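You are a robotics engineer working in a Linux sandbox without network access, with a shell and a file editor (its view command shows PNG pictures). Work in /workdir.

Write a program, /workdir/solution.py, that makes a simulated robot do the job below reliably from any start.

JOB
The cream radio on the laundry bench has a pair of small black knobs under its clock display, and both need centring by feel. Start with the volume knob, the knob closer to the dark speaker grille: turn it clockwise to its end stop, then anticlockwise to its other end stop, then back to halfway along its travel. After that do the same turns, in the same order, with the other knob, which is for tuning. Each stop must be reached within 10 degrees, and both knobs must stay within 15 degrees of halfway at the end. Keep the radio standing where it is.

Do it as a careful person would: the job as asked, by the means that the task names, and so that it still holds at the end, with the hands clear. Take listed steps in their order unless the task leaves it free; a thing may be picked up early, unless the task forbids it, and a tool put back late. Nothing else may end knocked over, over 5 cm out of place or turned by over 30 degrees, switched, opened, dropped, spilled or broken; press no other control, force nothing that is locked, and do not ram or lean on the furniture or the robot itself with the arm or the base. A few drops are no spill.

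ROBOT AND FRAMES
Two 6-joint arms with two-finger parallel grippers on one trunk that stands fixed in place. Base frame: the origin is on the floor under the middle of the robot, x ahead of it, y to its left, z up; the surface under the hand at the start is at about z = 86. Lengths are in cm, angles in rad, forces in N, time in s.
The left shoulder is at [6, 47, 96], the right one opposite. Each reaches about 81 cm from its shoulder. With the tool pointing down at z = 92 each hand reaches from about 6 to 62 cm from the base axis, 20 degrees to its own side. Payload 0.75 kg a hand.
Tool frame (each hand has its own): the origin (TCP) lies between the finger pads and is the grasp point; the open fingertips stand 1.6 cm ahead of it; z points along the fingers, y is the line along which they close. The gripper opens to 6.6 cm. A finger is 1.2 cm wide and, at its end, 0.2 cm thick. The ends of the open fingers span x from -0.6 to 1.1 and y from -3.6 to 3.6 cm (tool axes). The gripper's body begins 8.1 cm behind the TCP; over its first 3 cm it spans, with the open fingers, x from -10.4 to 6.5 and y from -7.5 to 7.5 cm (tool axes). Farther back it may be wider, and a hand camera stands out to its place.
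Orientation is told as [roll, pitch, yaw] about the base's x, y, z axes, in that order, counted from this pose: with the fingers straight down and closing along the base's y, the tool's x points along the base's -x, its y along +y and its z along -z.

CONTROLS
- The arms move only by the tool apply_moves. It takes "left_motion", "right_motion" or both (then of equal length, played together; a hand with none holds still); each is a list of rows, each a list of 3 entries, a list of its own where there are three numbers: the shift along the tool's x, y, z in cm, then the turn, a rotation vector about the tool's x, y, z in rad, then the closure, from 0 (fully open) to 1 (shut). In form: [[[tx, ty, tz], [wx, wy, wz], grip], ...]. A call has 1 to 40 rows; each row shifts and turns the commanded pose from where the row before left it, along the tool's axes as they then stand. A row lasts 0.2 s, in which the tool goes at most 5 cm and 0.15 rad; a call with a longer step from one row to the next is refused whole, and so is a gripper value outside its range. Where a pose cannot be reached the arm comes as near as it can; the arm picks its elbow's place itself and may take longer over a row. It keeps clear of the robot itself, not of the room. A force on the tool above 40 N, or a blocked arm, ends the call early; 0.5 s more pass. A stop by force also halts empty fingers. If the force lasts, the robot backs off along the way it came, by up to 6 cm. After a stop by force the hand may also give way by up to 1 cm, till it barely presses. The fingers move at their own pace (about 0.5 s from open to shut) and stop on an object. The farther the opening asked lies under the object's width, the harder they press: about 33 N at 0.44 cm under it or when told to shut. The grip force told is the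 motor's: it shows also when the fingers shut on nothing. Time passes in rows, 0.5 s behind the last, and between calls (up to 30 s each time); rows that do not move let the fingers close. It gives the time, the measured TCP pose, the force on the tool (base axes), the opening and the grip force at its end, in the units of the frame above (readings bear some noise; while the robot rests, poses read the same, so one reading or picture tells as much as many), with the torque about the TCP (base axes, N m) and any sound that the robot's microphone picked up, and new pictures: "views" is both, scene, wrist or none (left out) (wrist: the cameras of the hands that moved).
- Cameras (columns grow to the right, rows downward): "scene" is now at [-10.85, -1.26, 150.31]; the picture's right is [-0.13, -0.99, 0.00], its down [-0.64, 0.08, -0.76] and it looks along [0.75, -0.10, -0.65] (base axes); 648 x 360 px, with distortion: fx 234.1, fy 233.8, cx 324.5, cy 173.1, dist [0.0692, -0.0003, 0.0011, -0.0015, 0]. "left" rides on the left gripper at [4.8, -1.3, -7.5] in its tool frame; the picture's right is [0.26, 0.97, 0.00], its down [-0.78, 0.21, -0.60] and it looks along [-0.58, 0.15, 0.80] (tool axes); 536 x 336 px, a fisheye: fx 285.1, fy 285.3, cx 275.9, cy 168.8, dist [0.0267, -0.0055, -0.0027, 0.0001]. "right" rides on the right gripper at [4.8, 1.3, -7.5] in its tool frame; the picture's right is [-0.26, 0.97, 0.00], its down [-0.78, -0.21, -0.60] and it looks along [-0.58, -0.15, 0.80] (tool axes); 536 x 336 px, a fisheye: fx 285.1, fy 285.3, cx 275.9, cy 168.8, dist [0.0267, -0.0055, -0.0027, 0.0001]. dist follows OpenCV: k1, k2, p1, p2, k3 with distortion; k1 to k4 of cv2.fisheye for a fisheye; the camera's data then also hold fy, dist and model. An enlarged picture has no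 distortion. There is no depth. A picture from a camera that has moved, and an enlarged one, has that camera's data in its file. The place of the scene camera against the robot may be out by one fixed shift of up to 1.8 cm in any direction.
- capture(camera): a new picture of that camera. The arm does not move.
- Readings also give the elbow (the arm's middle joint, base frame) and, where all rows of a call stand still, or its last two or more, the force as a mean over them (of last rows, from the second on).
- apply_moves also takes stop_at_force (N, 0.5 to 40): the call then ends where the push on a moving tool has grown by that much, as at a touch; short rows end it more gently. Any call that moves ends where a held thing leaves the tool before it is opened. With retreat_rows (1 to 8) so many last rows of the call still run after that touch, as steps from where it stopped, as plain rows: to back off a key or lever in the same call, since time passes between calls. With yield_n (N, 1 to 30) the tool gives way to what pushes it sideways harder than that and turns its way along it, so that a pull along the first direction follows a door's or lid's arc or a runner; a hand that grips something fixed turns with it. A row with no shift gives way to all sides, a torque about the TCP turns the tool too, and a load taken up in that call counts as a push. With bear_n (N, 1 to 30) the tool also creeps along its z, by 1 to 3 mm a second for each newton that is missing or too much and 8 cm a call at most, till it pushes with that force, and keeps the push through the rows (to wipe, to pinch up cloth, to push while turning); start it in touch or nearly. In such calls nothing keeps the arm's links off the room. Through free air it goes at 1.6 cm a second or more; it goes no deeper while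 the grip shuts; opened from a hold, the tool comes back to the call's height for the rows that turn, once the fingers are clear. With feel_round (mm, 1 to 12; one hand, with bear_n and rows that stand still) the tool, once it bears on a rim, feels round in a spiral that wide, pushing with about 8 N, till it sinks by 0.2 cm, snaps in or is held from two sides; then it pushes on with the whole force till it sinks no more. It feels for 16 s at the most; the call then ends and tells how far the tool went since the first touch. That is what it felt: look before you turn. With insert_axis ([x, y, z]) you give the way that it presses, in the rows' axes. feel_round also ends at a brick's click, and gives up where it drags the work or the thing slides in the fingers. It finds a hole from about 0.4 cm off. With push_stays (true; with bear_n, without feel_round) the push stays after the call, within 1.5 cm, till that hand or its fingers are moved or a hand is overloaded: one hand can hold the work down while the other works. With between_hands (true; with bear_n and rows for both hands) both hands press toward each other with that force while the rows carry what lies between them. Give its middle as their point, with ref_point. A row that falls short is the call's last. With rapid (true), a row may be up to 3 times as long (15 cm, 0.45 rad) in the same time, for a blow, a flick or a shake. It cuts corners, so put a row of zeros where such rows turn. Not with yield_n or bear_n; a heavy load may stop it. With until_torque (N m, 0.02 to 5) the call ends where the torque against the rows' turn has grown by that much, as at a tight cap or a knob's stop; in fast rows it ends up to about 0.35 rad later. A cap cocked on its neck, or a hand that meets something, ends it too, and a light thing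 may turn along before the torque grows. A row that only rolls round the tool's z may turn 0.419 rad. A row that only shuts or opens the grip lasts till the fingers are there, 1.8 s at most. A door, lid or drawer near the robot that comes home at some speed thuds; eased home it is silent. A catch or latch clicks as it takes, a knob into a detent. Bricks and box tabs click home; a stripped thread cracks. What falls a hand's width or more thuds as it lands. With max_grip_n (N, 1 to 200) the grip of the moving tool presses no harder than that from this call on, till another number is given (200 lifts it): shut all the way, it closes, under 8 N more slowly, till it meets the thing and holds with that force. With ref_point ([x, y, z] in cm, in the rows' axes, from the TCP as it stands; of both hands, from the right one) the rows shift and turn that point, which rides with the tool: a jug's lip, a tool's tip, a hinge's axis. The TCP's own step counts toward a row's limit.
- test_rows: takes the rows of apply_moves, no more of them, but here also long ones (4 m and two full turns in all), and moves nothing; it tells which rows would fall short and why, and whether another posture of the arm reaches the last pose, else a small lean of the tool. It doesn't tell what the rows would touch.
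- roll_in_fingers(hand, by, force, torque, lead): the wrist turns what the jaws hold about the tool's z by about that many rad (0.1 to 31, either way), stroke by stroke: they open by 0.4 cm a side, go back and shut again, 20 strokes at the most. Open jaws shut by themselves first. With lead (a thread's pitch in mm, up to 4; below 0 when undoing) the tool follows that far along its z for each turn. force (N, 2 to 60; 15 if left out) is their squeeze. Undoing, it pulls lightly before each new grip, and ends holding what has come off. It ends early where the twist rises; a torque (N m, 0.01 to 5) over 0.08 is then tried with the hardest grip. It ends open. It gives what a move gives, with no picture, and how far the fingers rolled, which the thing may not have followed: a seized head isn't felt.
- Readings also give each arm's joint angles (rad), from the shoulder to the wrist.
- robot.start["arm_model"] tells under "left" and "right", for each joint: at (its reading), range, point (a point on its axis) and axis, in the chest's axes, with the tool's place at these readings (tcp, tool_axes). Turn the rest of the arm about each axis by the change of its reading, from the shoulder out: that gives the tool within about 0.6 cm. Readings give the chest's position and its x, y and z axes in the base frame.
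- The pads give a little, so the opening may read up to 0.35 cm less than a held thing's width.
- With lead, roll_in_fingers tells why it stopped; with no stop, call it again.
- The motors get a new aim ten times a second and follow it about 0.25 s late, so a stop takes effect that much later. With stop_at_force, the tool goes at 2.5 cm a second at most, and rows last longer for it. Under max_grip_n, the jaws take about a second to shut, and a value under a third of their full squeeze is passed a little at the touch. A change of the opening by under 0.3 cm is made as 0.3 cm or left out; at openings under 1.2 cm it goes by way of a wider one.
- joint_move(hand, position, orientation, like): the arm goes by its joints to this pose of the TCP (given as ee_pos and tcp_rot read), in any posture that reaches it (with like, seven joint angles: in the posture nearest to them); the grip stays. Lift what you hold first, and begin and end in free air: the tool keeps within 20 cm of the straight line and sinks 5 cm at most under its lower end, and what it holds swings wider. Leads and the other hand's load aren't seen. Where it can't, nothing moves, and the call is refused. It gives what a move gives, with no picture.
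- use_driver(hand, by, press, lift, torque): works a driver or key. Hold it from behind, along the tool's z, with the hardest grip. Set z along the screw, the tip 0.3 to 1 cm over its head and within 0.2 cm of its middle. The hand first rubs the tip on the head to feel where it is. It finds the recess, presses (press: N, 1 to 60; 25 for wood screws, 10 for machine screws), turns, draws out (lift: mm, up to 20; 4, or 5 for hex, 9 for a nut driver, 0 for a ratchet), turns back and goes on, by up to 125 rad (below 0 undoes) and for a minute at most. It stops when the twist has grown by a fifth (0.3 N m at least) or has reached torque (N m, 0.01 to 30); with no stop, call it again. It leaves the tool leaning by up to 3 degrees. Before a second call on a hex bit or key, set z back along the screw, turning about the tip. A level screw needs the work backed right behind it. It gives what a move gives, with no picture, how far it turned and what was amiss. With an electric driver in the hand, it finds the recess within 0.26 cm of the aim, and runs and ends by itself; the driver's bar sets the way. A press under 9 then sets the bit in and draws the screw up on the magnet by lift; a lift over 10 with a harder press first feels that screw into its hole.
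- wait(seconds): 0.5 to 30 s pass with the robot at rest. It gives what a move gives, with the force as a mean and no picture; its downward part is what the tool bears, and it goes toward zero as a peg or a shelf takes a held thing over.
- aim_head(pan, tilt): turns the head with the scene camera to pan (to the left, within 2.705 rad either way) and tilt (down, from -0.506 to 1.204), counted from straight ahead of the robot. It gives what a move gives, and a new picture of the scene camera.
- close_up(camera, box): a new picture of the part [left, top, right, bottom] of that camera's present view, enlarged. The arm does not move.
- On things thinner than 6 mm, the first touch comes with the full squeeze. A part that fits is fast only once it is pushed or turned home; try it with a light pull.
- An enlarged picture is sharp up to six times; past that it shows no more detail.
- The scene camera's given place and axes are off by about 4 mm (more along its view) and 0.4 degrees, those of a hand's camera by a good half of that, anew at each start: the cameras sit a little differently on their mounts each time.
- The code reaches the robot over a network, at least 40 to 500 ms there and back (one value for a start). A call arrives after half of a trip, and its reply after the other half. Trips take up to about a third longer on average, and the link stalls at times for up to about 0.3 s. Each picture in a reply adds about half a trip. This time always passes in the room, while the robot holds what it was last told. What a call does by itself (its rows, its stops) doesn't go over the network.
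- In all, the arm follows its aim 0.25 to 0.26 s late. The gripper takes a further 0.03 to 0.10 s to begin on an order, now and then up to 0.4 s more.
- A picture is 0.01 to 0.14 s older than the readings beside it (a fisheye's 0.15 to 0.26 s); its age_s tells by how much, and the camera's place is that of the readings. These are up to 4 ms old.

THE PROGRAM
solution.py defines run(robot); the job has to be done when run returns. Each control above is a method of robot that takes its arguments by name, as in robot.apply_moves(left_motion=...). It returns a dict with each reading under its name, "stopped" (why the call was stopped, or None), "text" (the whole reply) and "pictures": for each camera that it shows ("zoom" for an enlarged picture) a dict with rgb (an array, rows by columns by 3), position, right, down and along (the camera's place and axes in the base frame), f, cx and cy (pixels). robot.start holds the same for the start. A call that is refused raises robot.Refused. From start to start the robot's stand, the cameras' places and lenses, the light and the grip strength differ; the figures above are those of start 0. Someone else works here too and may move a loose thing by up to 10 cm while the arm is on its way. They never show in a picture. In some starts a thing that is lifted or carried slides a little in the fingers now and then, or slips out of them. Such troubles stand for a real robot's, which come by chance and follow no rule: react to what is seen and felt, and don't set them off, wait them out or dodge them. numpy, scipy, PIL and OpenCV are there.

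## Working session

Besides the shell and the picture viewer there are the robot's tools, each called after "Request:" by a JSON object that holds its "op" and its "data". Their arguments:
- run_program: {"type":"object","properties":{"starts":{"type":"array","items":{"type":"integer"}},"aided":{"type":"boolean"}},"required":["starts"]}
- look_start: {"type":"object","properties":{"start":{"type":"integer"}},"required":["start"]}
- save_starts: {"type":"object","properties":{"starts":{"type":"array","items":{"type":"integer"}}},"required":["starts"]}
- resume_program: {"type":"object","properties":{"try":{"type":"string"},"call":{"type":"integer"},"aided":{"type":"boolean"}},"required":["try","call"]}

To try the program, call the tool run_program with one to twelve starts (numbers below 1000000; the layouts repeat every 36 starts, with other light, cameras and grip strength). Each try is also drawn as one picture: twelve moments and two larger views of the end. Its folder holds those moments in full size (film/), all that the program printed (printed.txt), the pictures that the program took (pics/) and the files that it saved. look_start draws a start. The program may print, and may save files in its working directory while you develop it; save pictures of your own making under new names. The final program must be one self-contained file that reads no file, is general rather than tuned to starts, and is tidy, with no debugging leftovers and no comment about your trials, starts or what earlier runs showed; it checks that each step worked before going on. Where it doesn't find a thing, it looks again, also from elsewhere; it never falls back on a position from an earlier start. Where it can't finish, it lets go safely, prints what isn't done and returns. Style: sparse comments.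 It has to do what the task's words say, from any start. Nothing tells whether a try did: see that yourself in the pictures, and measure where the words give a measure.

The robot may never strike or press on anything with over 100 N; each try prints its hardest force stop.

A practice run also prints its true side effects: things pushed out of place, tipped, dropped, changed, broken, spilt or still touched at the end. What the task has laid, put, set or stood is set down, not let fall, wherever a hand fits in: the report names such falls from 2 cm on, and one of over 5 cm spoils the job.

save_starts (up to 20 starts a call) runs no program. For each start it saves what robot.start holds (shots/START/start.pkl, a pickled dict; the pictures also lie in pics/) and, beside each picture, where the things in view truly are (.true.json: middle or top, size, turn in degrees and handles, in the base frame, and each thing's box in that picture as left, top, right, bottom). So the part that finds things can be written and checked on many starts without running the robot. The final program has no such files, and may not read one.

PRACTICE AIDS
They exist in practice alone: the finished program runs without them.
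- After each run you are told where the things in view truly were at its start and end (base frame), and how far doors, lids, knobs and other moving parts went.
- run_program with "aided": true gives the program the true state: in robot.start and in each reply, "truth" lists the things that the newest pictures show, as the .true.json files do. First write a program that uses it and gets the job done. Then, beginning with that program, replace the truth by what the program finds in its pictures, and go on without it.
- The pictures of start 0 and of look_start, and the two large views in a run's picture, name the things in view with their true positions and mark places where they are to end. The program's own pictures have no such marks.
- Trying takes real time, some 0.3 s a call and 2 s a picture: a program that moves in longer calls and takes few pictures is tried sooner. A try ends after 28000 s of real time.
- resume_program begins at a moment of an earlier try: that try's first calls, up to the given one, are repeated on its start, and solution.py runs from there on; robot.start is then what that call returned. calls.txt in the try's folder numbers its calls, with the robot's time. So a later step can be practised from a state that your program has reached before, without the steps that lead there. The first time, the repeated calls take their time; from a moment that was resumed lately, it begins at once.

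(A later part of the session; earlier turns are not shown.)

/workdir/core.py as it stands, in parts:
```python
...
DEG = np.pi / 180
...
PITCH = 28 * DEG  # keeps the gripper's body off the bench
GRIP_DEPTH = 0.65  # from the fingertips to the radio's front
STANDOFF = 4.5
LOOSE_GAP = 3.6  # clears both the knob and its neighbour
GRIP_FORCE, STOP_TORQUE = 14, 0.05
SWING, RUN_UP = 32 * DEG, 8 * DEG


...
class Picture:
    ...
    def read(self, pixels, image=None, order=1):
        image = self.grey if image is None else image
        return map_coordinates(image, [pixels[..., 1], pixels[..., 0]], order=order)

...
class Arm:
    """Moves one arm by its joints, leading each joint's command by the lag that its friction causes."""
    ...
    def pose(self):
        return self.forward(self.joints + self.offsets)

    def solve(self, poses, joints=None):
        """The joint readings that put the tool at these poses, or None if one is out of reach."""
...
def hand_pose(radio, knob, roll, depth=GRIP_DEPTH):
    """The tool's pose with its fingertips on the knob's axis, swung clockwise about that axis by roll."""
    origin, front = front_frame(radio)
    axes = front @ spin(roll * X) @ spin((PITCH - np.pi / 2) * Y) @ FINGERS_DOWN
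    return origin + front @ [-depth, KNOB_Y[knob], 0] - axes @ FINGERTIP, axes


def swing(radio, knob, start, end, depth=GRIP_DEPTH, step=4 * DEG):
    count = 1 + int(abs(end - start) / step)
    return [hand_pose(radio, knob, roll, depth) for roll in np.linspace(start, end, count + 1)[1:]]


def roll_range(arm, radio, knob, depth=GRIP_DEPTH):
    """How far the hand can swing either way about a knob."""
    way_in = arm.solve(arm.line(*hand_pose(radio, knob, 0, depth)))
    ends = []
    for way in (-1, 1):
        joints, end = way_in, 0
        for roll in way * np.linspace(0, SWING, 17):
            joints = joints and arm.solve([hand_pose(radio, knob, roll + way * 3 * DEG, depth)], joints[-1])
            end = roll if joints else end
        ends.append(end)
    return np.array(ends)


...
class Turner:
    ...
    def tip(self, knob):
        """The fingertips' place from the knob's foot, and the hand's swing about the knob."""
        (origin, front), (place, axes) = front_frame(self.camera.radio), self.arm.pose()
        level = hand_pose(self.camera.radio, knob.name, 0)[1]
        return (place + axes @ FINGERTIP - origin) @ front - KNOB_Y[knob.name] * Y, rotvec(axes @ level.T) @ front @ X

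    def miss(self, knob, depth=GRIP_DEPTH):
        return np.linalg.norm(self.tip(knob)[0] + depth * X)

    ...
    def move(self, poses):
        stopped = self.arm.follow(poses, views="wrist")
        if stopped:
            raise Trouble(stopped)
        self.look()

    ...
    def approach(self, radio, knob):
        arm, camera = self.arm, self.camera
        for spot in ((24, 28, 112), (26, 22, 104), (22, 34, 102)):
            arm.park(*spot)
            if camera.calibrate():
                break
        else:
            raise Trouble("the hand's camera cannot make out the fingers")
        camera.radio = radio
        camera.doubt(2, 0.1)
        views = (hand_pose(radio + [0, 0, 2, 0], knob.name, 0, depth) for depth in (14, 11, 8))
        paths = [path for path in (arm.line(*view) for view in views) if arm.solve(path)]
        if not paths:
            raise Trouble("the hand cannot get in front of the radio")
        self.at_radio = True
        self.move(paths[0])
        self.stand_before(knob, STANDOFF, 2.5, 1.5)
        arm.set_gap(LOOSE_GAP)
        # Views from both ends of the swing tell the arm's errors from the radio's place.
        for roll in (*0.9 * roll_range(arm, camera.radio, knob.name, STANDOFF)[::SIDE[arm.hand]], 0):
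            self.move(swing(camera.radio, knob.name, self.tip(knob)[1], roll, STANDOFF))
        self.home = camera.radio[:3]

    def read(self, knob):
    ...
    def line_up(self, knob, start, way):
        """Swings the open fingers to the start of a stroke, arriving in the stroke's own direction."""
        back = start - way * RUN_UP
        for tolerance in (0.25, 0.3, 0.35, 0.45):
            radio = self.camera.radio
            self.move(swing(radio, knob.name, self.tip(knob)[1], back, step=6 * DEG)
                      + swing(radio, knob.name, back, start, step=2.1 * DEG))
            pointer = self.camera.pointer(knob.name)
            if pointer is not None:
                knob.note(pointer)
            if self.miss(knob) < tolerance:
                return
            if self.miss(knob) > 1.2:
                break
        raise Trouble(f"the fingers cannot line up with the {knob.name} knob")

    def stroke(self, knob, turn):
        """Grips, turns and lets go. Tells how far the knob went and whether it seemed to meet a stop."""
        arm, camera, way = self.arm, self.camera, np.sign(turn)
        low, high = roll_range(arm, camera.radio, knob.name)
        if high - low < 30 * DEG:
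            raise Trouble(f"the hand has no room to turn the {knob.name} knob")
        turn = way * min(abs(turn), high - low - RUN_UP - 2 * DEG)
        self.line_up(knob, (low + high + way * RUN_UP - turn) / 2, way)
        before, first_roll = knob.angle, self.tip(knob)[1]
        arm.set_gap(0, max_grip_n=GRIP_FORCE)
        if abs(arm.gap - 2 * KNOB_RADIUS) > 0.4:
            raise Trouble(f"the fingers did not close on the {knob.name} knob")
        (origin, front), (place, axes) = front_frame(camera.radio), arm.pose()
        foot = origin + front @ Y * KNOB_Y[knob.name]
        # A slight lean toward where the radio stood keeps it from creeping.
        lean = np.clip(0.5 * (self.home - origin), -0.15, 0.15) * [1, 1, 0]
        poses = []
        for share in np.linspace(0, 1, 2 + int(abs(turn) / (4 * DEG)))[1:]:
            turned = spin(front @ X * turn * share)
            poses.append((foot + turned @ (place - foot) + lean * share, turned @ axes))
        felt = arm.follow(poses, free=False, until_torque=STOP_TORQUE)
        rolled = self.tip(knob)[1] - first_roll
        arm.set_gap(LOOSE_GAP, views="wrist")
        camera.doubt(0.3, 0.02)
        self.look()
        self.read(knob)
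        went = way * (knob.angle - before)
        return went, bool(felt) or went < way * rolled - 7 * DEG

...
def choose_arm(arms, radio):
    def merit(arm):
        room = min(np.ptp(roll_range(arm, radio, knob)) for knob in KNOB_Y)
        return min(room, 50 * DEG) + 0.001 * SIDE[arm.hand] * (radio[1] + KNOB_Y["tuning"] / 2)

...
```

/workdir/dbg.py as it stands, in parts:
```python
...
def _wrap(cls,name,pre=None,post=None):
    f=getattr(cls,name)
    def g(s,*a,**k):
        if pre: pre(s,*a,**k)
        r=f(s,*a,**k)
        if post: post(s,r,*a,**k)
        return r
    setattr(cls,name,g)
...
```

Request:
{"op": "run_program", "data": {"starts": [0,1,2,3,4,5], "aided": true}}

```text
start 0: the program ran to its end; ended at 425 s after 164 calls; force stops 0; side effects: none; picture: runs/009_start0/film.png
truly, at the start (base frame, cm): radio volume knob middle [40.0, -4.7, 91.6], turned to 20.0 degrees (shut 0.0, open 270.0); radio tuning knob middle [40.0, -9.4, 91.6], turned to 90.0 degrees (shut 0.0, open 270.0); radio middle [45.1, 0.5, 95.6], turned -90.0 degrees; stud press lever middle [55.3, -13.0, 116.9], turned to -0.0 degrees (shut 0.0, open 32.0); stud press ram middle [64.4, -13.0, 97.6], slid to -0.0 (shut 0.0, open 3.1); ultrasonic cleaner time button middle [65.8, -32.5, 97.8], slid to -0.0 (shut 0.0, open 0.2); yellow bib middle [56.9, -36.9, 86.1], its own corners [[49.1, -48.0, 86.1], [64.2, -48.0, 86.1], [64.6, -26.3, 86.1], [48.9, -26.2, 86.1]], 100% lying open
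truly, at the end (base frame, cm): radio volume knob middle [39.8, -5.0, 91.6], turned to 133.8 degrees (shut 0.0, open 270.0); radio tuning knob middle [39.8, -9.7, 91.6], turned to 136.1 degrees (shut 0.0, open 270.0); stud press lever middle [55.3, -13.0, 116.9], turned to -0.0 degrees (shut 0.0, open 32.0); radio middle [44.9, 0.2, 95.6], turned -89.0 degrees; yellow bib middle [56.9, -36.9, 86.1], its own corners [[49.1, -48.0, 86.1], [64.2, -48.0, 86.1], [64.6, -26.3, 86.1], [48.9, -26.2, 86.1]], 100% lying open; ultrasonic cleaner time button middle [65.8, -32.5, 97.8], slid to -0.0 (shut 0.0, open 0.2)
truly, parts that move: radio volume knob turns from 0 (shut) to 270 (open) degrees: 20 at the start, 0 to 270 on the way, 133.8 at the end; radio tuning knob turns from 0 (shut) to 270 (open) degrees: 90 at the start, 0 to 270 on the way, 136.1 at the end; stud press lever turns from 0 (shut) to 32 (open) degrees: -0 at the start, -0 to -0 on the way, -0 at the end; stud press ram slides from 0 (shut) to 31 (open) mm: -0 at the start, -0 to -0 on the way, -0 at the end; ultrasonic cleaner time button slides from 0 (shut) to 2 (open) mm: -0 at the start, -0 to -0 on the way, -0 at the end
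6 radio [40.28 -4.91 91.37  1.09] ptr 136.1 true 147.3 136.1 [40.6, -5.0, 91.6] gap 3.58 0.1 Tx 0.1 e [  0  25  -6  10  -4 -12] 
    went 34.6 False
look  #149 t393 tip [-4.28  0.02  0.36] roll 19.7 radio [40.31 -4.9  91.36  1.08] ptr 136.4 true 147.3 136.1 [40.6, -5.0, 91.6] gap 3.58 0.1 Tx 0.06 e [ -7  27 -16  10  -7 -20] 
look  #150 t396 tip [-4.46 -0.09 -0.01] roll 0.2 radio [40.3  -4.86 91.36  1.11] ptr 136.0 true 147.3 136.1 [40.6, -5.0, 91.6] gap 3.58 0.1 Tx 0.13 e [ -6 -10   8  -3 -12  -1] 
check tuning True [269.03   1.64] 136.0
look  #151 t398 tip [-4.43 -0.01 -0.05] roll -0.1 radio [40.31 -4.89 91.37  1.06] ptr 147.2 true 147.3 136.1 [40.6, -5.0, 91.6] gap 3.58 0.0 Tx 0.15 e [ -6  -8   9  -5 -12  -3] 
check volume False [269.1    0.91] 147.2
look  #152 t400 tip [-2.36  0.01 -0.08] roll -0.2 radio [40.34 -4.9  91.38  1.03] ptr 146.6 true 147.3 136.1 [40.6, -5.0, 91.6] gap 3.58 0.0 Tx -0.08 e [ 0 -7  8  2  0 -5] 
look  #153 t402 tip [-0.65  0.02 -0.06] roll 0.1 radio [40.33 -4.88 91.42  1.01] ptr 146.9 true 147.3 136.1 [40.6, -5.0, 91.6] gap 3.58 0.0 Tx -0.09 e [ 1 -8  8  3 -1 -3] 
    opt 18 0.03
--- stroke volume -13
look  #154 t404 tip [-0.64  0.05  0.03] roll 1.5 radio [40.31 -4.9  91.41  0.97] ptr 146.4 true 147.3 136.1 [40.6, -5.0, 91.6] gap 3.58 0.0 Tx 0.11 e [-5 -6  8 -5 -8  0] 
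grip  #155 t406 tip [-0.62  0.02 -0.01] roll 1.2 radio [40.31 -4.9  91.41  0.97] ptr None true 147.3 136.1 [40.6, -5.0, 91.6] gap 2.64 15.8 Tx 0.13 e [-5 -4  4  0 -4 -9] 
turn  #156 t408 tip [-0.62  0.05 -0.02] roll -12.3 radio [40.31 -4.9  91.41  0.97] ptr None true 133.8 136.1 [40.6, -5.0, 91.6] gap 2.64 15.7 Tx 0.16 e [ -3  -8  10   1  -5 -12] 
look  #157 t409 tip [-0.59  0.14 -0.02] roll -12.2 radio [40.33 -4.86 91.41  0.84] ptr 132.5 true 133.8 136.1 [40.6, -5.0, 91.6] gap 3.64 0.0 Tx 0.08 e [ -4  -6   5   3  -6 -14] 
    went 13.9 False
look  #158 t412 tip [-4.55 -0.09 -0.33] roll -12.6 radio [40.34 -4.86 91.42  0.88] ptr 133.1 true 133.8 136.1 [40.6, -5.0, 91.6] gap 3.64 0.1 Tx 0.12 e [ -3  41 -18  -3   2 -11] 
look  #159 t414 tip [-4.5  -0.17 -0.06] roll -0.3 radio [40.35 -4.85 91.42  0.91] ptr 133.7 true 133.8 136.1 [40.6, -5.0, 91.6] gap 3.64 0.0 Tx -0.13 e [  1  37 -15   5   5 -13] 
check volume True [269.1    0.91] 133.7
look  #160 t416 tip [-4.49 -0.08  0.13] roll 0.3 radio [40.33 -4.88 91.45  0.89] ptr 135.7 true 133.8 136.1 [40.6, -5.0, 91.6] gap 3.64 0.1 Tx -0.08 e [ 1 31 -9 -2  4 -5] 
check tuning True [269.03   1.64] 135.7
Both knobs are centred.

start 1: the program ran to its end; ended at 433 s after 159 calls; force stops 0; side effects: none; picture: runs/009_start1/film.png
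truly, at the start (base frame, cm): radio volume knob middle [40.0, 5.3, 91.6], turned to 20.0 degrees (shut 0.0, open 270.0); radio tuning knob middle [40.0, 0.6, 91.6], turned to 90.0 degrees (shut 0.0, open 270.0); radio middle [45.1, 10.5, 95.6], turned -90.0 degrees; stud press lever middle [55.3, -3.0, 116.9], turned to -0.0 degrees (shut 0.0, open 32.0); stud press ram middle [64.4, -3.0, 97.6], slid to -0.0 (shut 0.0, open 3.1); yellow bib middle [56.9, -26.9, 86.1], its own corners [[49.1, -38.0, 86.1], [64.2, -38.0, 86.1], [64.6, -16.3, 86.1], [48.9, -16.2, 86.1]], 100% lying open; ultrasonic cleaner time button middle [65.8, -22.5, 97.8], slid to -0.0 (shut 0.0, open 0.2); silver bangle middle [54.4, -43.5, 86.3], turned 0.0 degrees; ultrasonic cleaner middle [71.6, -30.0, 91.8], turned -90.0 degrees; ultrasonic cleaner lid middle [73.4, -30.0, 98.1], turned to -0.0 degrees (shut 0.0, open 100.0)
truly, at the end (base frame, cm): radio volume knob middle [39.8, 5.2, 91.6], turned to 135.1 degrees (shut 0.0, open 270.0); radio tuning knob middle [39.9, 0.5, 91.6], turned to 135.1 degrees (shut 0.0, open 270.0); radio middle [45.0, 10.4, 95.6], turned -90.0 degrees; stud press lever middle [55.3, -3.0, 116.9], turned to -0.0 degrees (shut 0.0, open 32.0); yellow bib middle [56.9, -26.9, 86.1], its own corners [[49.1, -38.0, 86.1], [64.2, -38.0, 86.1], [64.6, -16.3, 86.1], [48.9, -16.2, 86.1]], 100% lying open; silver bangle middle [54.4, -43.5, 86.3], turned 0.0 degrees
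truly, parts that move: radio volume knob turns from 0 (shut) to 270 (open) degrees: 20 at the start, -0 to 270 on the way, 135.1 at the end; radio tuning knob turns from 0 (shut) to 270 (open) degrees: 90 at the start, -0 to 270 on the way, 135.1 at the end; stud press lever turns from 0 (shut) to 32 (open) degrees: -0 at the start, -0 to -0 on the way, -0 at the end; stud press ram slides from 0 (shut) to 31 (open) mm: -0 at the start, -0 to -0 on the way, -0 at the end; ultrasonic cleaner time button slides from 0 (shut) to 2 (open) mm: -0 at the start, -0 to -0 on the way, -0 at the end; ultrasonic cleaner lid turns from 0 (shut) to 100 (open) degrees: -0 at the start, -0 to -0 on the way, -0 at the end
o [39.3   4.77 91.55 -0.28] ptr 53.7 true 135.1 54.8 [40.7, 5.2, 91.6] gap 3.58 0.0 Tx -0.08 e [ -5   1  -5  12  -2 -11] 
    went 55.4 False
    opt 14 0.03
--- stroke tuning 81
look  #144 t396 tip [-0.56 -0.03  0.04] roll -23.0 radio [39.31  4.76 91.55 -0.37] ptr 54.9 true 135.1 54.8 [40.7, 5.2, 91.6] gap 3.58 0.1 Tx -0.1 e [-8 -3  4  2 -9 -2] 
grip  #145 t397 tip [-0.61  0.   -0.02] roll -22.7 radio [39.31  4.76 91.55 -0.37] ptr None true 135.1 54.8 [40.7, 5.2, 91.6] gap 2.66 12.9 Tx -0.08 e [-8 -3  3  9 -7 -9] 
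turn  #146 t403 tip [-0.66 -0.02 -0.02] roll 31.7 radio [39.31  4.76 91.55 -0.37] ptr None true 135.1 109.2 [40.7, 5.2, 91.6] gap 2.66 12.7 Tx -0.21 e [ -5   2  -6  14   2 -10] 
look  #147 t404 tip [-0.63 -0.03 -0.11] roll 31.8 radio [39.32  4.73 91.56 -0.23] ptr 109.6 true 135.1 109.3 [40.7, 5.2, 91.6] gap 3.67 0.1 Tx -0.19 e [-5  6 -8 10  1 -8] 
    went 54.6 False
    opt 18 0.05
--- stroke tuning 25
look  #148 t408 tip [-0.67 -0.03 -0.01] roll -8.7 radio [39.31  4.74 91.51 -0.37] ptr 111.2 true 135.1 109.3 [40.7, 5.2, 91.6] gap 3.67 0.1 Tx -0.14 e [-7 -4  6  3 -9 -1] 
grip  #149 t410 tip [-0.68 -0.06 -0.02] roll -8.3 radio [39.31  4.74 91.51 -0.37] ptr None true 135.1 109.2 [40.7, 5.2, 91.6] gap 2.66 16.2 Tx -0.07 e [ -7  -1  -4  16  -4 -18] 
turn  #150 t412 tip [-0.68 -0.03 -0.05] roll 17.5 radio [39.31  4.74 91.51 -0.37] ptr None true 135.1 135.0 [40.7, 5.2, 91.6] gap 2.66 16.4 Tx -0.15 e [ -7   0  -5  13   0 -14] 
look  #151 t414 tip [-0.66 -0.13 -0.13] roll 17.4 radio [39.29  4.7  91.5  -0.29] ptr 136.8 true 135.1 135.1 [40.7, 5.2, 91.6] gap 3.58 0.1 Tx -0.06 e [ -6   4 -11  14  -2 -16] 
    went 25.6 False
look  #152 t416 tip [-4.45  0.08 -0.02] roll 17.7 radio [39.3   4.71 91.51 -0.38] ptr 136.6 true 135.1 135.1 [40.7, 5.2, 91.6] gap 3.58 0.1 Tx -0.11 e [ -9  43 -23  11   2 -19] 
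look  #153 t419 tip [-4.49  0.11  0.08] roll 0.1 radio [39.31  4.7  91.49 -0.43] ptr 136.7 true 135.1 135.1 [40.7, 5.2, 91.6] gap 3.58 0.1 Tx 0.2 e [ -2  37 -15  11   2 -16] 
check tuning True [269.46  -1.41] 136.7
look  #154 t421 tip [-4.46 -0.02  0.14] roll -0.3 radio [39.33  4.69 91.51 -0.49] ptr 136.8 true 135.1 135.1 [40.7, 5.2, 91.6] gap 3.58 0.0 Tx 0.14 e [ -3  38 -21  14   6 -15] 
check volume True [269.71  -2.11] 136.8
look  #155 t424 tip [-4.54 -0.1   0.01] roll -0.1 radio [39.34  4.68 91.51 -0.49] ptr 136.6 true 135.1 135.1 [40.7, 5.2, 91.6] gap 3.58 0.0 Tx -0.16 e [-9 -4  2 10 -7 -6] 
check tuning True [269.46  -1.41] 136.6
Both knobs are centred.

start 2: the program ran to its end; ended at 403 s after 158 calls; force stops 0; side effects: none; picture: runs/009_start2/film.png
truly, at the start (base frame, cm): radio volume knob middle [40.0, 0.3, 91.6], turned to 20.0 degrees (shut 0.0, open 270.0); radio tuning knob middle [40.0, -4.4, 91.6], turned to 90.0 degrees (shut 0.0, open 270.0); radio middle [45.1, 5.5, 95.6], turned -90.0 degrees; stud press lever middle [55.3, -8.0, 116.9], turned to -0.0 degrees (shut 0.0, open 32.0); stud press ram middle [64.4, -8.0, 97.6], slid to -0.0 (shut 0.0, open 3.1); ultrasonic cleaner time button middle [65.8, -27.5, 97.8], slid to -0.0 (shut 0.0, open 0.2); yellow bib middle [56.9, -31.9, 86.1], its own corners [[49.1, -43.0, 86.1], [64.2, -43.0, 86.1], [64.6, -21.3, 86.1], [48.9, -21.2, 86.1]], 100% lying open; white napkin middle [66.5, 28.9, 88.2], its own corners [[52.2, 43.4, 88.3], [52.1, 15.3, 88.3], [80.3, 14.9, 88.3], [80.4, 43.0, 88.3]], 100% lying open; pressing board middle [66.5, 29.0, 87.1], turned -90.0 degrees; ultrasonic cleaner start button middle [65.9, -42.5, 97.8], slid to -0.0 (shut 0.0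, open 0.2)
truly, at the end (base frame, cm): radio volume knob middle [39.8, -0.1, 91.6], turned to 142.7 degrees (shut 0.0, open 270.0); radio tuning knob middle [39.9, -4.7, 91.6], turned to 136.3 degrees (shut 0.0, open 270.0); radio middle [44.9, 5.2, 95.6], turned -89.0 degrees; stud press lever middle [55.3, -8.0, 116.9], turned to -0.0 degrees (shut 0.0, open 32.0); yellow bib middle [56.9, -31.9, 86.1], its own corners [[49.1, -43.0, 86.1], [64.2, -43.0, 86.1], [64.6, -21.3, 86.1], [48.9, -21.2, 86.1]], 100% lying open; ultrasonic cleaner time button middle [65.8, -27.5, 97.8], slid to -0.0 (shut 0.0, open 0.2); silver bangle middle [54.4, -48.5, 86.3], turned 0.0 degrees
truly, parts that move: radio volume knob turns from 0 (shut) to 270 (open) degrees: 20 at the start, -0 to 270 on the way, 142.7 at the end; radio tuning knob turns from 0 (shut) to 270 (open) degrees: 90 at the start, 0 to 270 on the way, 136.3 at the end; stud press lever turns from 0 (shut) to 32 (open) degrees: -0 at the start, -0 to -0 on the way, -0 at the end; stud press ram slides from 0 (shut) to 31 (open) mm: -0 at the start, -0 to -0 on the way, -0 at the end; ultrasonic cleaner time button slides from 0 (shut) to 2 (open) mm: -0 at the start, -0 to -0 on the way, -0 at the end; ultrasonic cleaner start button slides from 0 (shut) to 2 (open) mm: -0 at the start, -0 to -0 on the way, -0 at the end
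.42  1.85] ptr 55.0 true 142.7 54.2 [40.7, 0.0, 91.6] gap 3.56 0.1 Tx 0.04 e [  8  40 -11   5  16   4] 
    went 54.5 False
    opt 14 0.03
--- stroke tuning 81
look  #143 t371 tip [-0.62 -0.02 -0.06] roll -23.0 radio [39.25  0.5  91.41  1.78] ptr 54.5 true 142.7 54.2 [40.7, 0.0, 91.6] gap 3.56 0.1 Tx -0.21 e [  5  47 -21   5  14  -6] 
grip  #144 t373 tip [-0.62 -0.03 -0.05] roll -23.0 radio [39.25  0.5  91.41  1.78] ptr None true 142.7 54.5 [40.7, 0.0, 91.6] gap 2.68 13.4 Tx -0.19 e [  5  47 -21   5  14  -6] 
turn  #145 t377 tip [-0.62  0.03 -0.03] roll 31.3 radio [39.25  0.5  91.41  1.78] ptr None true 142.7 108.8 [40.7, 0.0, 91.6] gap 2.65 13.2 Tx -0.08 e [  8  43 -18  13  18  -1] 
look  #146 t378 tip [-0.67  0.1   0.03] roll 31.3 radio [39.25  0.5  91.4   1.92] ptr 109.6 true 142.7 108.8 [40.7, 0.0, 91.6] gap 3.67 0.0 Tx 0.02 e [  8  41 -16   8  16   1] 
    went 55.1 False
    opt 18 0.05
--- stroke tuning 26
look  #147 t381 tip [-0.7  -0.09 -0.07] roll -9.0 radio [39.23  0.5  91.39  1.87] ptr 109.3 true 142.7 108.8 [40.7, 0.0, 91.6] gap 3.67 0.1 Tx -0.19 e [  6  44 -14   2  13   6] 
grip  #148 t383 tip [-0.69 -0.06 -0.04] roll -8.7 radio [39.23  0.5  91.39  1.87] ptr None true 142.7 109.8 [40.6, 0.0, 91.6] gap 2.68 16.3 Tx -0.19 e [  6  43 -12  -1   9  11] 
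turn  #149 t385 tip [-0.66 -0.03 -0.05] roll 17.8 radio [39.23  0.5  91.39  1.87] ptr None true 142.7 136.3 [40.6, 0.0, 91.6] gap 2.68 16.7 Tx -0.12 e [  6  40 -14  13  13  -2] 
look  #150 t386 tip [-0.69  0.05 -0.01] roll 17.9 radio [39.25  0.47 91.37  1.94] ptr 136.5 true 142.7 136.3 [40.6, 0.0, 91.6] gap 3.56 0.1 Tx -0.03 e [  6  39 -12   9  10   0] 
    went 27.2 False
look  #151 t389 tip [-4.7  -0.12  0.15] roll 17.8 radio [39.24  0.46 91.36  1.9 ] ptr 136.2 true 142.7 136.3 [40.6, 0.0, 91.6] gap 3.56 0.1 Tx 0.08 e [  3  44 -21   7  10  -6] 
look  #152 t391 tip [-4.4   0.25  0.04] roll -0.0 radio [39.22  0.46 91.37  1.91] ptr 136.0 true 142.7 136.3 [40.6, 0.0, 91.6] gap 3.56 0.1 Tx 0.18 e [ 1  6 -1 -3  7 13] 
check tuning True [268.98   0.89] 136.0
look  #153 t393 tip [-4.41  0.13 -0.02] roll -0.2 radio [39.23  0.45 91.38  1.8 ] ptr 142.8 true 142.7 136.3 [40.6, 0.0, 91.6] gap 3.56 0.0 Tx 0.19 e [-1  7 -5  0  5  4] 
check volume True [268.69   1.07] 142.8
look  #154 t395 tip [-4.51 -0.09  0.05] roll 0.2 radio [39.23  0.45 91.41  1.81] ptr 136.3 true 142.7 136.3 [40.6, 0.0, 91.6] gap 3.56 0.1 Tx -0.18 e [  5  40 -16   5  12  -1] 
check tuning True [268.98   0.89] 136.3
Both knobs are centred.

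start 3: the program ran to its end; ended at 432 s after 166 calls; force stops 0; side effects: none; picture: runs/009_start3/film.png
truly, at the start (base frame, cm): radio volume knob middle [40.0, -4.7, 91.6], turned to 20.0 degrees (shut 0.0, open 270.0); radio tuning knob middle [40.0, -9.4, 91.6], turned to 90.0 degrees (shut 0.0, open 270.0); radio middle [45.1, 0.5, 95.6], turned -90.0 degrees; stud press lever middle [55.3, -13.0, 116.9], turned to -0.0 degrees (shut 0.0, open 32.0); stud press ram middle [64.4, -13.0, 97.6], slid to -0.0 (shut 0.0, open 3.1); yellow bib middle [56.9, -36.9, 86.1], its own corners [[49.1, -48.0, 86.1], [64.2, -48.0, 86.1], [64.6, -26.3, 86.1], [48.9, -26.2, 86.1]], 100% lying open; ultrasonic cleaner time button middle [65.8, -32.5, 97.8], slid to -0.0 (shut 0.0, open 0.2); white napkin middle [66.5, 23.9, 88.2], its own corners [[52.2, 38.4, 88.3], [52.1, 10.3, 88.3], [80.3, 9.9, 88.3], [80.4, 38.0, 88.3]], 100% lying open; pressing board middle [66.5, 24.0, 87.1], turned -90.0 degrees; silver bangle middle [54.4, -53.5, 86.3], turned 0.0 degrees; ultrasonic cleaner lid middle [73.4, -40.0, 98.1], turned to -0.0 degrees (shut 0.0, open 100.0); ultrasonic cleaner middle [71.6, -40.0, 91.8], turned -90.0 degrees
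truly, at the end (base frame, cm): radio volume knob middle [39.8, -5.1, 91.6], turned to 133.4 degrees (shut 0.0, open 270.0); radio tuning knob middle [39.9, -9.8, 91.6], turned to 135.6 degrees (shut 0.0, open 270.0); stud press lever middle [55.3, -13.0, 116.9], turned to -0.0 degrees (shut 0.0, open 32.0); radio middle [44.9, 0.2, 95.6], turned -89.0 degrees; yellow bib middle [56.9, -36.9, 86.1], its own corners [[49.1, -48.0, 86.1], [64.2, -48.0, 86.1], [64.6, -26.3, 86.1], [48.9, -26.2, 86.1]], 100% lying open; ultrasonic cleaner time button middle [65.8, -32.5, 97.8], slid to -0.0 (shut 0.0, open 0.2)
truly, parts that move: radio volume knob turns from 0 (shut) to 270 (open) degrees: 20 at the start, 0 to 270 on the way, 133.4 at the end; radio tuning knob turns from 0 (shut) to 270 (open) degrees: 90 at the start, 0.1 to 270 on the way, 135.6 at the end; stud press lever turns from 0 (shut) to 32 (open) degrees: -0 at the start, -0 to -0 on the way, -0 at the end; stud press ram slides from 0 (shut) to 31 (open) mm: -0 at the start, -0 to -0 on the way, -0 at the end; ultrasonic cleaner time button slides from 0 (shut) to 2 (open) mm: -0 at the start, -0 to -0 on the way, -0 at the end; ultrasonic cleaner lid turns from 0 (shut) to 100 (open) degrees: -0 at the start, -0 to -0 on the way, -0 at the end
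  0.18] roll 19.7 radio [41.04 -5.88 91.89  0.66] ptr 136.4 true 157.8 135.6 [40.7, -5.1, 91.6] gap 3.58 0.0 Tx 0.13 e [ 3 24  2  4  5 -7] 
    went 35.1 False
look  #151 t397 tip [-4.38 -0.01  0.23] roll 19.9 radio [41.03 -5.89 91.87  0.65] ptr 135.9 true 157.8 135.6 [40.7, -5.1, 91.6] gap 3.58 0.1 Tx 0.05 e [-1 25 -2 -4  5 -4] 
look  #152 t400 tip [-4.48  0.1   0.02] roll 0.0 radio [41.04 -5.9  91.86  0.64] ptr 135.5 true 157.8 135.6 [40.7, -5.1, 91.6] gap 3.58 0.1 Tx 0.16 e [  1 -10  15  -7  10   9] 
check tuning True [269.09   1.15] 135.5
look  #153 t402 tip [-4.46  0.04 -0.12] roll -0.1 radio [41.05 -5.89 91.87  0.61] ptr 157.9 true 157.8 135.6 [40.7, -5.1, 91.6] gap 3.58 0.1 Tx 0.13 e [  0  -9  17 -11   5   9] 
check volume False [268.76   0.5 ] 157.9
look  #154 t404 tip [-2.44  0.14  0.01] roll -0.1 radio [41.08 -5.94 91.88  0.54] ptr 157.3 true 157.8 135.6 [40.7, -5.1, 91.6] gap 3.58 0.1 Tx -0.07 e [ 6 -8 16 -4  9 11] 
look  #155 t406 tip [-0.6   0.05 -0.05] roll -0.2 radio [41.04 -5.91 91.9   0.53] ptr 157.3 true 157.8 135.6 [40.7, -5.1, 91.6] gap 3.58 0.1 Tx -0.06 e [ 6 -6 16 -9  9 11] 
    opt 18 0.03
--- stroke volume -24
look  #156 t409 tip [-0.58  0.    0.16] roll 7.9 radio [41.04 -5.9  91.9   0.51] ptr 157.3 true 157.8 135.6 [40.7, -5.1, 91.6] gap 3.58 0.0 Tx 0.13 e [ -2 -11  16  -6   2   5] 
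grip  #157 t411 tip [-0.58 -0.02  0.15] roll 7.4 radio [41.04 -5.9  91.9   0.51] ptr None true 157.5 135.6 [40.7, -5.1, 91.6] gap 2.66 18.4 Tx 0.16 e [-1 -8 12 -3  8 -3] 
turn  #158 t414 tip [-0.58  0.04  0.16] roll -16.5 radio [41.04 -5.9  91.9   0.51] ptr None true 133.5 135.6 [40.7, -5.1, 91.6] gap 2.66 18.4 Tx 0.09 e [ -1 -12  16   3   7  -4] 
look  #159 t415 tip [-0.5   0.16  0.09] roll -16.6 radio [41.03 -5.88 91.93  0.08] ptr 132.9 true 133.4 135.6 [40.7, -5.1, 91.6] gap 3.67 0.0 Tx -0.15 e [-1 -7 12 -3  9 -2] 
    went 24.4 False
look  #160 t418 tip [-4.49  0.01 -0.35] roll -16.6 radio [41.05 -5.87 91.92  0.12] ptr 133.2 true 133.4 135.6 [40.7, -5.1, 91.6] gap 3.67 0.1 Tx 0.12 e [ -2  32   2 -11  -2   3] 
look  #161 t420 tip [-4.35  0.02 -0.05] roll 0.1 radio [41.07 -5.86 91.92  0.22] ptr 133.2 true 133.4 135.6 [40.7, -5.1, 91.6] gap 3.67 0.0 Tx -0.13 e [ 2 33 -3 -1  6 -1] 
check volume True [268.76   0.5 ] 133.2
look  #162 t422 tip [-4.51 -0.04  0.19] roll 0.2 radio [41.07 -5.85 91.92  0.25] ptr 135.4 true 133.4 135.6 [40.7, -5.1, 91.6] gap 3.67 0.0 Tx -0.12 e [ 5 29  1 -9 12  7] 
check tuning True [269.09   1.15] 135.4
Both knobs are centred.

start 4: the program ran to its end; ended at 429 s after 153 calls; force stops 0; side effects: none; picture: runs/009_start4/film.png
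truly, at the start (base frame, cm): radio volume knob middle [40.0, 5.3, 91.6], turned to 20.0 degrees (shut 0.0, open 270.0); radio tuning knob middle [40.0, 0.6, 91.6], turned to 90.0 degrees (shut 0.0, open 270.0); radio middle [45.1, 10.5, 95.6], turned -90.0 degrees; stud press lever middle [55.3, -3.0, 116.9], turned to -0.0 degrees (shut 0.0, open 32.0); stud press ram middle [64.4, -3.0, 97.6], slid to -0.0 (shut 0.0, open 3.1); yellow bib middle [56.9, -26.9, 86.1], its own corners [[49.1, -38.0, 86.1], [64.2, -38.0, 86.1], [64.6, -16.3, 86.1], [48.9, -16.2, 86.1]], 100% lying open; ultrasonic cleaner time button middle [65.8, -22.5, 97.8], slid to -0.0 (shut 0.0, open 0.2); white napkin middle [66.5, 33.9, 88.2], its own corners [[52.2, 48.4, 88.3], [52.1, 20.3, 88.3], [80.3, 19.9, 88.3], [80.4, 48.0, 88.3]], 100% lying open; pressing board middle [66.5, 34.0, 87.1], turned -90.0 degrees; silver bangle middle [54.4, -43.5, 86.3], turned 0.0 degrees; ultrasonic cleaner middle [71.6, -30.0, 91.8], turned -90.0 degrees; ultrasonic cleaner lid middle [73.4, -30.0, 98.1], turned to -0.0 degrees (shut 0.0, open 100.0)
truly, at the end (base frame, cm): radio volume knob middle [39.9, 4.9, 91.6], turned to 136.0 degrees (shut 0.0, open 270.0); radio tuning knob middle [40.0, 0.2, 91.6], turned to 135.4 degrees (shut 0.0, open 270.0); radio middle [44.9, 10.2, 95.6], turned -89.0 degrees; stud press lever middle [55.3, -3.0, 116.9], turned to -0.0 degrees (shut 0.0, open 32.0); yellow bib middle [56.9, -26.9, 86.1], its own corners [[49.1, -38.0, 86.1], [64.2, -38.0, 86.1], [64.6, -16.3, 86.1], [48.9, -16.2, 86.1]], 100% lying open; silver bangle middle [54.4, -43.5, 86.3], turned 0.0 degrees
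truly, parts that move: radio volume knob turns from 0 (shut) to 270 (open) degrees: 20 at the start, -0 to 270 on the way, 136 at the end; radio tuning knob turns from 0 (shut) to 270 (open) degrees: 90 at the start, -0 to 270 on the way, 135.4 at the end; stud press lever turns from 0 (shut) to 32 (open) degrees: -0 at the start, -0 to -0 on the way, -0 at the end; stud press ram slides from 0 (shut) to 31 (open) mm: -0 at the start, -0 to -0 on the way, -0 at the end; ultrasonic cleaner time button slides from 0 (shut) to 2 (open) mm: -0 at the start, -0 to -0 on the way, -0 at the end; ultrasonic cleaner lid turns from 0 (shut) to 100 (open) degrees: -0 at the start, -0 to -0 on the way, -0 at the end
1 92.06  0.34] ptr 53.5 true 136.0 54.6 [40.7, 4.9, 91.6] gap 3.65 0.0 Tx 0.17 e [ -1 -16   7   4  -4  -3] 
    went 55.5 False
    opt 14 0.03
--- stroke tuning 82
look  #138 t392 tip [-0.6   0.06  0.07] roll -23.0 radio [39.76  4.52 92.05  0.38] ptr 54.8 true 136.0 54.6 [40.7, 4.9, 91.6] gap 3.65 0.1 Tx -0.12 e [ -4 -20  14  -1 -15   2] 
grip  #139 t394 tip [-0.57  0.03  0.13] roll -23.3 radio [39.76  4.52 92.05  0.38] ptr None true 136.0 55.1 [40.7, 4.9, 91.6] gap 2.65 13.5 Tx -0.14 e [ -3 -19  13  -6 -12  11] 
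turn  #140 t399 tip [-0.62 -0.11  0.15] roll 30.8 radio [39.76  4.52 92.05  0.38] ptr None true 136.0 109.0 [40.7, 4.9, 91.6] gap 2.65 12.3 Tx -0.23 e [ -1 -23  20   5 -11   6] 
look  #141 t400 tip [-0.62 -0.11  0.08] roll 31.0 radio [39.75  4.49 92.08  0.73] ptr 109.4 true 136.0 109.1 [40.7, 4.9, 91.6] gap 3.64 0.0 Tx -0.13 e [  0 -17  11   4  -6   2] 
    went 54.6 False
    opt 18 0.05
--- stroke tuning 26
look  #142 t404 tip [-0.73  0.11 -0.02] roll -9.2 radio [39.78  4.47 92.05  0.57] ptr 110.4 true 136.0 109.1 [40.7, 4.9, 91.6] gap 3.64 0.0 Tx -0.13 e [ -4 -23  21  -3 -16   8] 
grip  #143 t406 tip [-0.74  0.03 -0.01] roll -9.0 radio [39.78  4.47 92.05  0.57] ptr None true 136.0 108.9 [40.7, 4.9, 91.6] gap 2.66 15.1 Tx -0.07 e [ -3 -19  13   2 -11   1] 
turn  #144 t408 tip [-0.75 -0.    0.  ] roll 17.3 radio [39.78  4.47 92.05  0.57] ptr None true 136.0 135.3 [40.7, 4.9, 91.6] gap 2.66 15.8 Tx -0.21 e [ -2 -22  18   0 -11   5] 
look  #145 t410 tip [-0.75 -0.02 -0.04] roll 17.6 radio [39.78  4.47 92.05  0.57] ptr 136.8 true 136.0 135.4 [40.7, 4.9, 91.6] gap 3.65 0.1 Tx -0.01 e [ -1 -18  13   2  -8  -1] 
    went 26.4 False
look  #146 t412 tip [-4.7   0.4  -0.07] roll 17.6 radio [39.78  4.48 92.03  0.52] ptr 136.3 true 136.0 135.4 [40.7, 4.9, 91.6] gap 3.65 0.0 Tx 0.18 e [-1 21  7 -1 -5  7] 
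look  #147 t415 tip [-4.52 -0.14  0.15] roll -0.3 radio [39.79  4.47 92.02  0.49] ptr 137.2 true 136.0 135.4 [40.7, 4.9, 91.6] gap 3.65 0.1 Tx 0.19 e [ 4 18  6  0 -6  5] 
check tuning True [270.73  -1.36] 137.2
look  #148 t417 tip [-4.36 -0.17  0.34] roll -0.3 radio [39.81  4.47 91.99  0.44] ptr 137.6 true 136.0 135.4 [40.7, 4.9, 91.6] gap 3.65 0.1 Tx 0.05 e [ 2 16 -2  1 -6  0] 
check volume True [270.4   -2.29] 137.6
look  #149 t419 tip [-4.5  -0.04 -0.08] roll -0.1 radio [39.79  4.44 91.99  0.43] ptr 137.1 true 136.0 135.4 [40.7, 4.9, 91.6] gap 3.65 0.0 Tx -0.22 e [ -1 -19  16  -2  -9   9] 
check tuning True [270.73  -1.36] 137.1
Both knobs are centred.

start 5: the program ran to its end; ended at 458 s after 156 calls; force stops 0; side effects: none; picture: runs/009_start5/film.png
truly, at the start (base frame, cm): radio volume knob middle [40.0, 0.3, 91.6], turned to 20.0 degrees (shut 0.0, open 270.0); radio tuning knob middle [40.0, -4.4, 91.6], turned to 90.0 degrees (shut 0.0, open 270.0); radio middle [45.1, 5.5, 95.6], turned -90.0 degrees; stud press lever middle [55.3, -8.0, 116.9], turned to -0.0 degrees (shut 0.0, open 32.0); stud press ram middle [64.4, -8.0, 97.6], slid to -0.0 (shut 0.0, open 3.1); yellow bib middle [56.9, -31.9, 86.1], its own corners [[49.1, -43.0, 86.1], [64.2, -43.0, 86.1], [64.6, -21.3, 86.1], [48.9, -21.2, 86.1]], 100% lying open; ultrasonic cleaner time button middle [65.8, -27.5, 97.8], slid to -0.0 (shut 0.0, open 0.2); white napkin middle [66.5, 28.9, 88.2], its own corners [[52.2, 43.4, 88.3], [52.1, 15.3, 88.3], [80.3, 14.9, 88.3], [80.4, 43.0, 88.3]], 100% lying open; pressing board middle [66.5, 29.0, 87.1], turned -90.0 degrees; silver bangle middle [54.4, -48.5, 86.3], turned 0.0 degrees
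truly, at the end (base frame, cm): radio volume knob middle [40.0, 0.0, 91.6], turned to 138.8 degrees (shut 0.0, open 270.0); radio tuning knob middle [40.1, -4.6, 91.6], turned to 135.5 degrees (shut 0.0, open 270.0); radio middle [45.0, 5.4, 95.6], turned -88.0 degrees; stud press lever middle [55.3, -8.0, 116.9], turned to -0.0 degrees (shut 0.0, open 32.0); yellow bib middle [56.9, -31.9, 86.1], its own corners [[49.1, -43.0, 86.1], [64.2, -43.0, 86.1], [64.6, -21.3, 86.1], [48.9, -21.2, 86.1]], 100% lying open
truly, parts that move: radio volume knob turns from 0 (shut) to 270 (open) degrees: 20 at the start, 0 to 270 on the way, 138.8 at the end; radio tuning knob turns from 0 (shut) to 270 (open) degrees: 90 at the start, 0 to 270 on the way, 135.5 at the end; stud press lever turns from 0 (shut) to 32 (open) degrees: -0 at the start, -0 to -0 on the way, -0 at the end; stud press ram slides from 0 (shut) to 31 (open) mm: -0 at the start, -0 to -0 on the way, -0 at the end; ultrasonic cleaner time button slides from 0 (shut) to 2 (open) mm: -0 at the start, -0 to -0 on the way, -0 at the end
0.06  0.28] roll 31.1 radio [41.42  0.13 91.08  1.26] ptr 55.2 true 138.8 54.1 [40.7, 0.1, 91.6] gap 3.58 0.1 Tx -0.06 e [-2 16 -4  3 -2 -9] 
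    went 54.9 False
    opt 14 0.03
--- stroke tuning 81
look  #141 t421 tip [-0.64 -0.16  0.02] roll -23.2 radio [41.37  0.18 91.06  1.23] ptr 54.4 true 138.8 54.1 [40.7, 0.1, 91.6] gap 3.58 0.1 Tx -0.24 e [ 1 25 -4 -5  7 -4] 
grip  #142 t423 tip [-0.63 -0.07 -0.01] roll -23.0 radio [41.37  0.18 91.06  1.23] ptr None true 138.8 56.2 [40.7, 0.0, 91.6] gap 2.66 12.6 Tx -0.28 e [ 0 24 -3 -5  0 -3] 
turn  #143 t427 tip [-0.54 -0.07 -0.01] roll 31.5 radio [41.37  0.18 91.06  1.23] ptr None true 138.8 110.1 [40.8, 0.1, 91.6] gap 2.66 12.4 Tx -0.1 e [-1 22 -4  3  1  1] 
look  #144 t428 tip [-0.61  0.02  0.05] roll 31.4 radio [41.52  0.08 91.06  1.7 ] ptr 110.7 true 138.8 110.1 [40.8, 0.1, 91.6] gap 3.65 0.0 Tx -0.07 e [-4 22 -4 -3 -1  0] 
    went 56.3 False
    opt 18 0.05
--- stroke tuning 25
look  #145 t432 tip [-0.5   0.07  0.15] roll -9.6 radio [41.5   0.12 91.04  1.73] ptr 110.7 true 138.8 110.1 [40.8, 0.1, 91.6] gap 3.65 0.1 Tx -0.17 e [  0  28 -14   0   6  -8] 
grip  #146 t434 tip [-0.52  0.03  0.22] roll -9.5 radio [41.5   0.12 91.04  1.73] ptr None true 138.8 110.1 [40.8, 0.1, 91.6] gap 2.67 15.7 Tx -0.14 e [ -1  24 -10  -1   4  -7] 
turn  #147 t437 tip [-0.52 -0.07  0.21] roll 15.9 radio [41.5   0.12 91.04  1.73] ptr None true 138.8 135.6 [40.8, 0.1, 91.6] gap 2.67 15.3 Tx -0.01 e [-1 24 -5 -5  3  0] 
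look  #148 t438 tip [-0.53 -0.09  0.18] roll 15.9 radio [41.48  0.11 91.05  1.81] ptr 135.7 true 138.8 135.5 [40.8, 0.1, 91.6] gap 3.58 0.0 Tx -0.02 e [-1 24 -5 -1  3 -3] 
    went 25.1 False
look  #149 t441 tip [-4.52 -0.06  0.28] roll 15.9 radio [41.5   0.12 91.06  1.83] ptr 136.0 true 138.8 135.5 [40.8, 0.1, 91.6] gap 3.58 0.1 Tx 0.1 e [-8 22 -9 -4 -2 -9] 
look  #150 t444 tip [-4.46  0.07 -0.05] roll -0.1 radio [41.48  0.13 91.09  1.83] ptr 135.5 true 138.8 135.5 [40.8, 0.1, 91.6] gap 3.58 0.0 Tx 0.2 e [ -8 -13   8 -11  -6   2] 
check tuning True [269.43   0.63] 135.5
look  #151 t446 tip [-4.53 -0.08 -0.01] roll -0.0 radio [41.48  0.13 91.09  1.82] ptr 139.3 true 138.8 135.5 [40.8, 0.1, 91.6] gap 3.58 0.0 Tx 0.18 e [ -8 -15  13 -10  -6   5] 
check volume True [268.9    0.62] 139.3
look  #152 t448 tip [-4.34 -0.03 -0.09] roll 0.1 radio [41.48  0.11 91.1   1.81] ptr 135.5 true 138.8 135.5 [40.8, 0.1, 91.6] gap 3.58 0.0 Tx -0.13 e [-4 24 -6 -3  0 -4] 
check tuning True [269.43   0.63] 135.5
Both knobs are centred.
```

```bash
cd /workdir && cat > t5.py <<'EOF'
import pickle,sys,numpy as np
for run in sys.argv[1:]:
    L=pickle.load(open(f'runs/{run}/log.pkl','rb')); T={}; prev=None; out=[]; act=0; g=None
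    for i,(n,k,r) in enumerate(L):
        for t in r.get('truth',[]) or []: T[t['name']]=t
        if 'radio tuning knob' not in T: continue
        cur=np.array([T['radio volume knob']['now'],T['radio tuning knob']['now']])
        rows=k.get('left_motion') or k.get('right_motion') or []
        kind='turn' if 'until_torque' in k else 'grip' if 'max_grip_n' in k else 'open' if len(rows)==1 else 'move'
        g=k.get('max_grip_n',g)
        if prev is not None:
            d=cur-prev
            if kind=='turn' and abs(d[1])>20: act=1
            if abs(d[1-act])>0.6: out.append(f'{i}:{kind} g{g} {d[1-act]:+.1f} (own {prev[act]:.0f}>{cur[act]:.0f})')
        prev=cur
    print(run,'; '.join(out))
EOF
python3 t5.py 009_start{0,1,2,3,4,5}
cat > t6.py <<'EOF'
import sys,re,collections
R=collections.defaultdict(list)
for run in sys.argv[1:]:
    opt=None
    for l in open(f'runs/{run}/printed.txt'):
        if l.startswith('    opt'): opt=l.split()[1:]
        if l.startswith('--- stroke'): kn=0 if 'volume' in l else 1
        m=re.match(r'(grip|turn) .*roll (\S+) .*true (\S+) (\S+) ',l)
        if m:
            v=(float(m[2]),float(m[3+kn]))
            if m[1]=='grip': a=v
            else:
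                slip=abs(v[0]-a[0])-abs(v[1]-a[1]); atstop=min(abs(v[1]),abs(v[1]-270))<4.5; st='stopped' in l
                R[str(opt)].append(f'F({slip:.0f})' if st and atstop else 'FALSE' if st else f'miss({slip:.0f})' if atstop and slip>3 else '.')
for k,v in R.items(): print(k,' '.join(v))
EOF
python3 t6.py 009_start{0,1,2,3,4,5}; grep -c "Backing" runs/009*/printed.txt; grep -c "locate failed" runs/009*/printed.txt
```

```text
009_start0 123:move g14 +6.5 (own 70>70); 127:move g18 +5.2 (own 21>21); 156:turn g18 -13.5 (own 136>136)
009_start1 
009_start2 90:grip g18 +0.9 (own 135>135); 113:move g18 +0.9 (own 215>215); 117:move g23 +1.4 (own 162>162); 121:move g14 +3.1 (own 108>109); 129:move g18 +1.9 (own 0>0)
009_start3 89:grip g18 +1.4 (own 135>135); 118:move g23 +6.6 (own 170>170); 122:move g14 +6.2 (own 119>119); 130:move g18 +6.5 (own 20>20); 139:move g23 +0.9 (own 0>0); 143:move g14 +2.7 (own 50>50); 158:turn g18 -24.0 (own 136>136)
009_start4 
009_start5 120:move g14 +3.0 (own 114>114)
['18', '0.05'] . miss(18) . . miss(18) . . . miss(17) . . miss(17) . . . miss(17) . . miss(17) . . . miss(17) . . miss(18) . . . miss(18) miss(3) . F(-0) . . . miss(18) . . miss(18) . .
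['18', '0.03'] . . F(-0) . . F(12) . . . miss(54) . . F(18) . . F(2) . . F(-1) . . F(-1) . . F(2) . . . miss(55) . . miss(54) . . miss(54) . . F(-2)
['23', '0.06'] . . miss(17) . . F(2) . . F(-2) . . miss(17) . . miss(17) . . F(0) . . miss(17) . . F(1) . . miss(18) . . miss(18) . . miss(18) . . miss(17)
['14', '0.02'] . . . . . . . . FALSE . . . . . . . . . . . . . . . . . . . . . . . . . . .
['14', '0.03'] miss(18) . . F(17) . . F(6) . . F(2) . . F(3) . . miss(39) . . miss(19) . . F(16) . . miss(12) . . miss(11) . . miss(18) . . miss(40) . .
runs/009_start0/printed.txt:0
runs/009_start1/printed.txt:0
runs/009_start2/printed.txt:0
runs/009_start3/printed.txt:0
runs/009_start4/printed.txt:0
runs/009_start5/printed.txt:0
runs/009_start0/printed.txt:0
runs/009_start1/printed.txt:1
runs/009_start2/printed.txt:1
runs/009_start3/printed.txt:1
runs/009_start4/printed.txt:1
runs/009_start5/printed.txt:1
```

```bash
cd /workdir && python3 - <<'EOF'
s=open('core.py').read()
s=s.replace("GRIP_DEPTH = 0.65 ","GRIP_DEPTH = 0.8 ")
s=s.replace("LOOSE_GAP = 3.6 ","LOOSE_GAP = 3.5 ")
s=s.replace("GRIP_FORCE, STOP_TORQUE = 14, 0.05\nSWING, RUN_UP = 32 * DEG, 8 * DEG\n",
"""GRIP_FORCE, STOP_TORQUE = 18, 0.03
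SWING = {"volume": (-32, 22), "tuning": (-22, 32)}  # degrees; less where a finger leans toward the other knob
RUN_UP = 7 * DEG
""")
s=s.replace('''def swing(radio, knob, start, end, depth=GRIP_DEPTH, step=4 * DEG):
    count = 1 + int(abs(end - start) / step)
    return [hand_pose(radio, knob, roll, depth) for roll in np.linspace(start, end, count + 1)[1:]]''',
'''def swing(radio, knob, start, end, depth=GRIP_DEPTH):
    eased = (1 - np.cos(np.linspace(0, np.pi, 4 + int(abs(end - start) / (4 * DEG)))[1:])) / 2
    return [hand_pose(radio, knob, start + share * (end - start), depth) for share in eased]''')
s=s.replace('''    for way in (-1, 1):
        joints, end = way_in, 0
        for roll in way * np.linspace(0, SWING, 17):
            joints = joints and arm.solve([hand_pose(radio, knob, roll + way * 3 * DEG, depth)], joints[-1])
''','''    for most in SWING[knob]:
        joints, end = way_in, 0
        for roll in np.linspace(0, most * DEG, 12):
            joints = joints and arm.solve([hand_pose(radio, knob, 1.1 * roll, depth)], joints[-1])
''')
s=s.replace('''            self.move(swing(radio, knob.name, self.tip(knob)[1], back, step=6 * DEG)
                      + swing(radio, knob.name, back, start, step=2.1 * DEG))''','''            self.move(swing(radio, knob.name, self.tip(knob)[1], back) + swing(radio, knob.name, back, start))''')
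s=s.replace("high - low - RUN_UP - 2 * DEG)","high - low - RUN_UP)")
s=s.replace("for roll in (*0.9 * roll_range(","for roll in (*roll_range(")
s=s.replace("return min(room, 50 * DEG)","return min(room, 45 * DEG)")
open('core.py','w').write(s)
EOF
cat > exp3.py <<'EOF'
_n=[0]; _f=Arm.follow
def _follow(s,poses,free=True,**k):
    if not free and _n[0]%2: poses=[s.pose()]*2+poses
    return _f(s,poses,free,**k)
Arm.follow=_follow
def _vary(s,k,t):
    _n[0]=np.random.randint(2); print('    opt',_n[0]%2)
_wrap(Turner,'stroke',_vary)
EOF
cat core.py dbg.py exp3.py > solution.py; python3 -m py_compile solution.py; rm -rf runs/008*/pics
```

```text
(no output)
```

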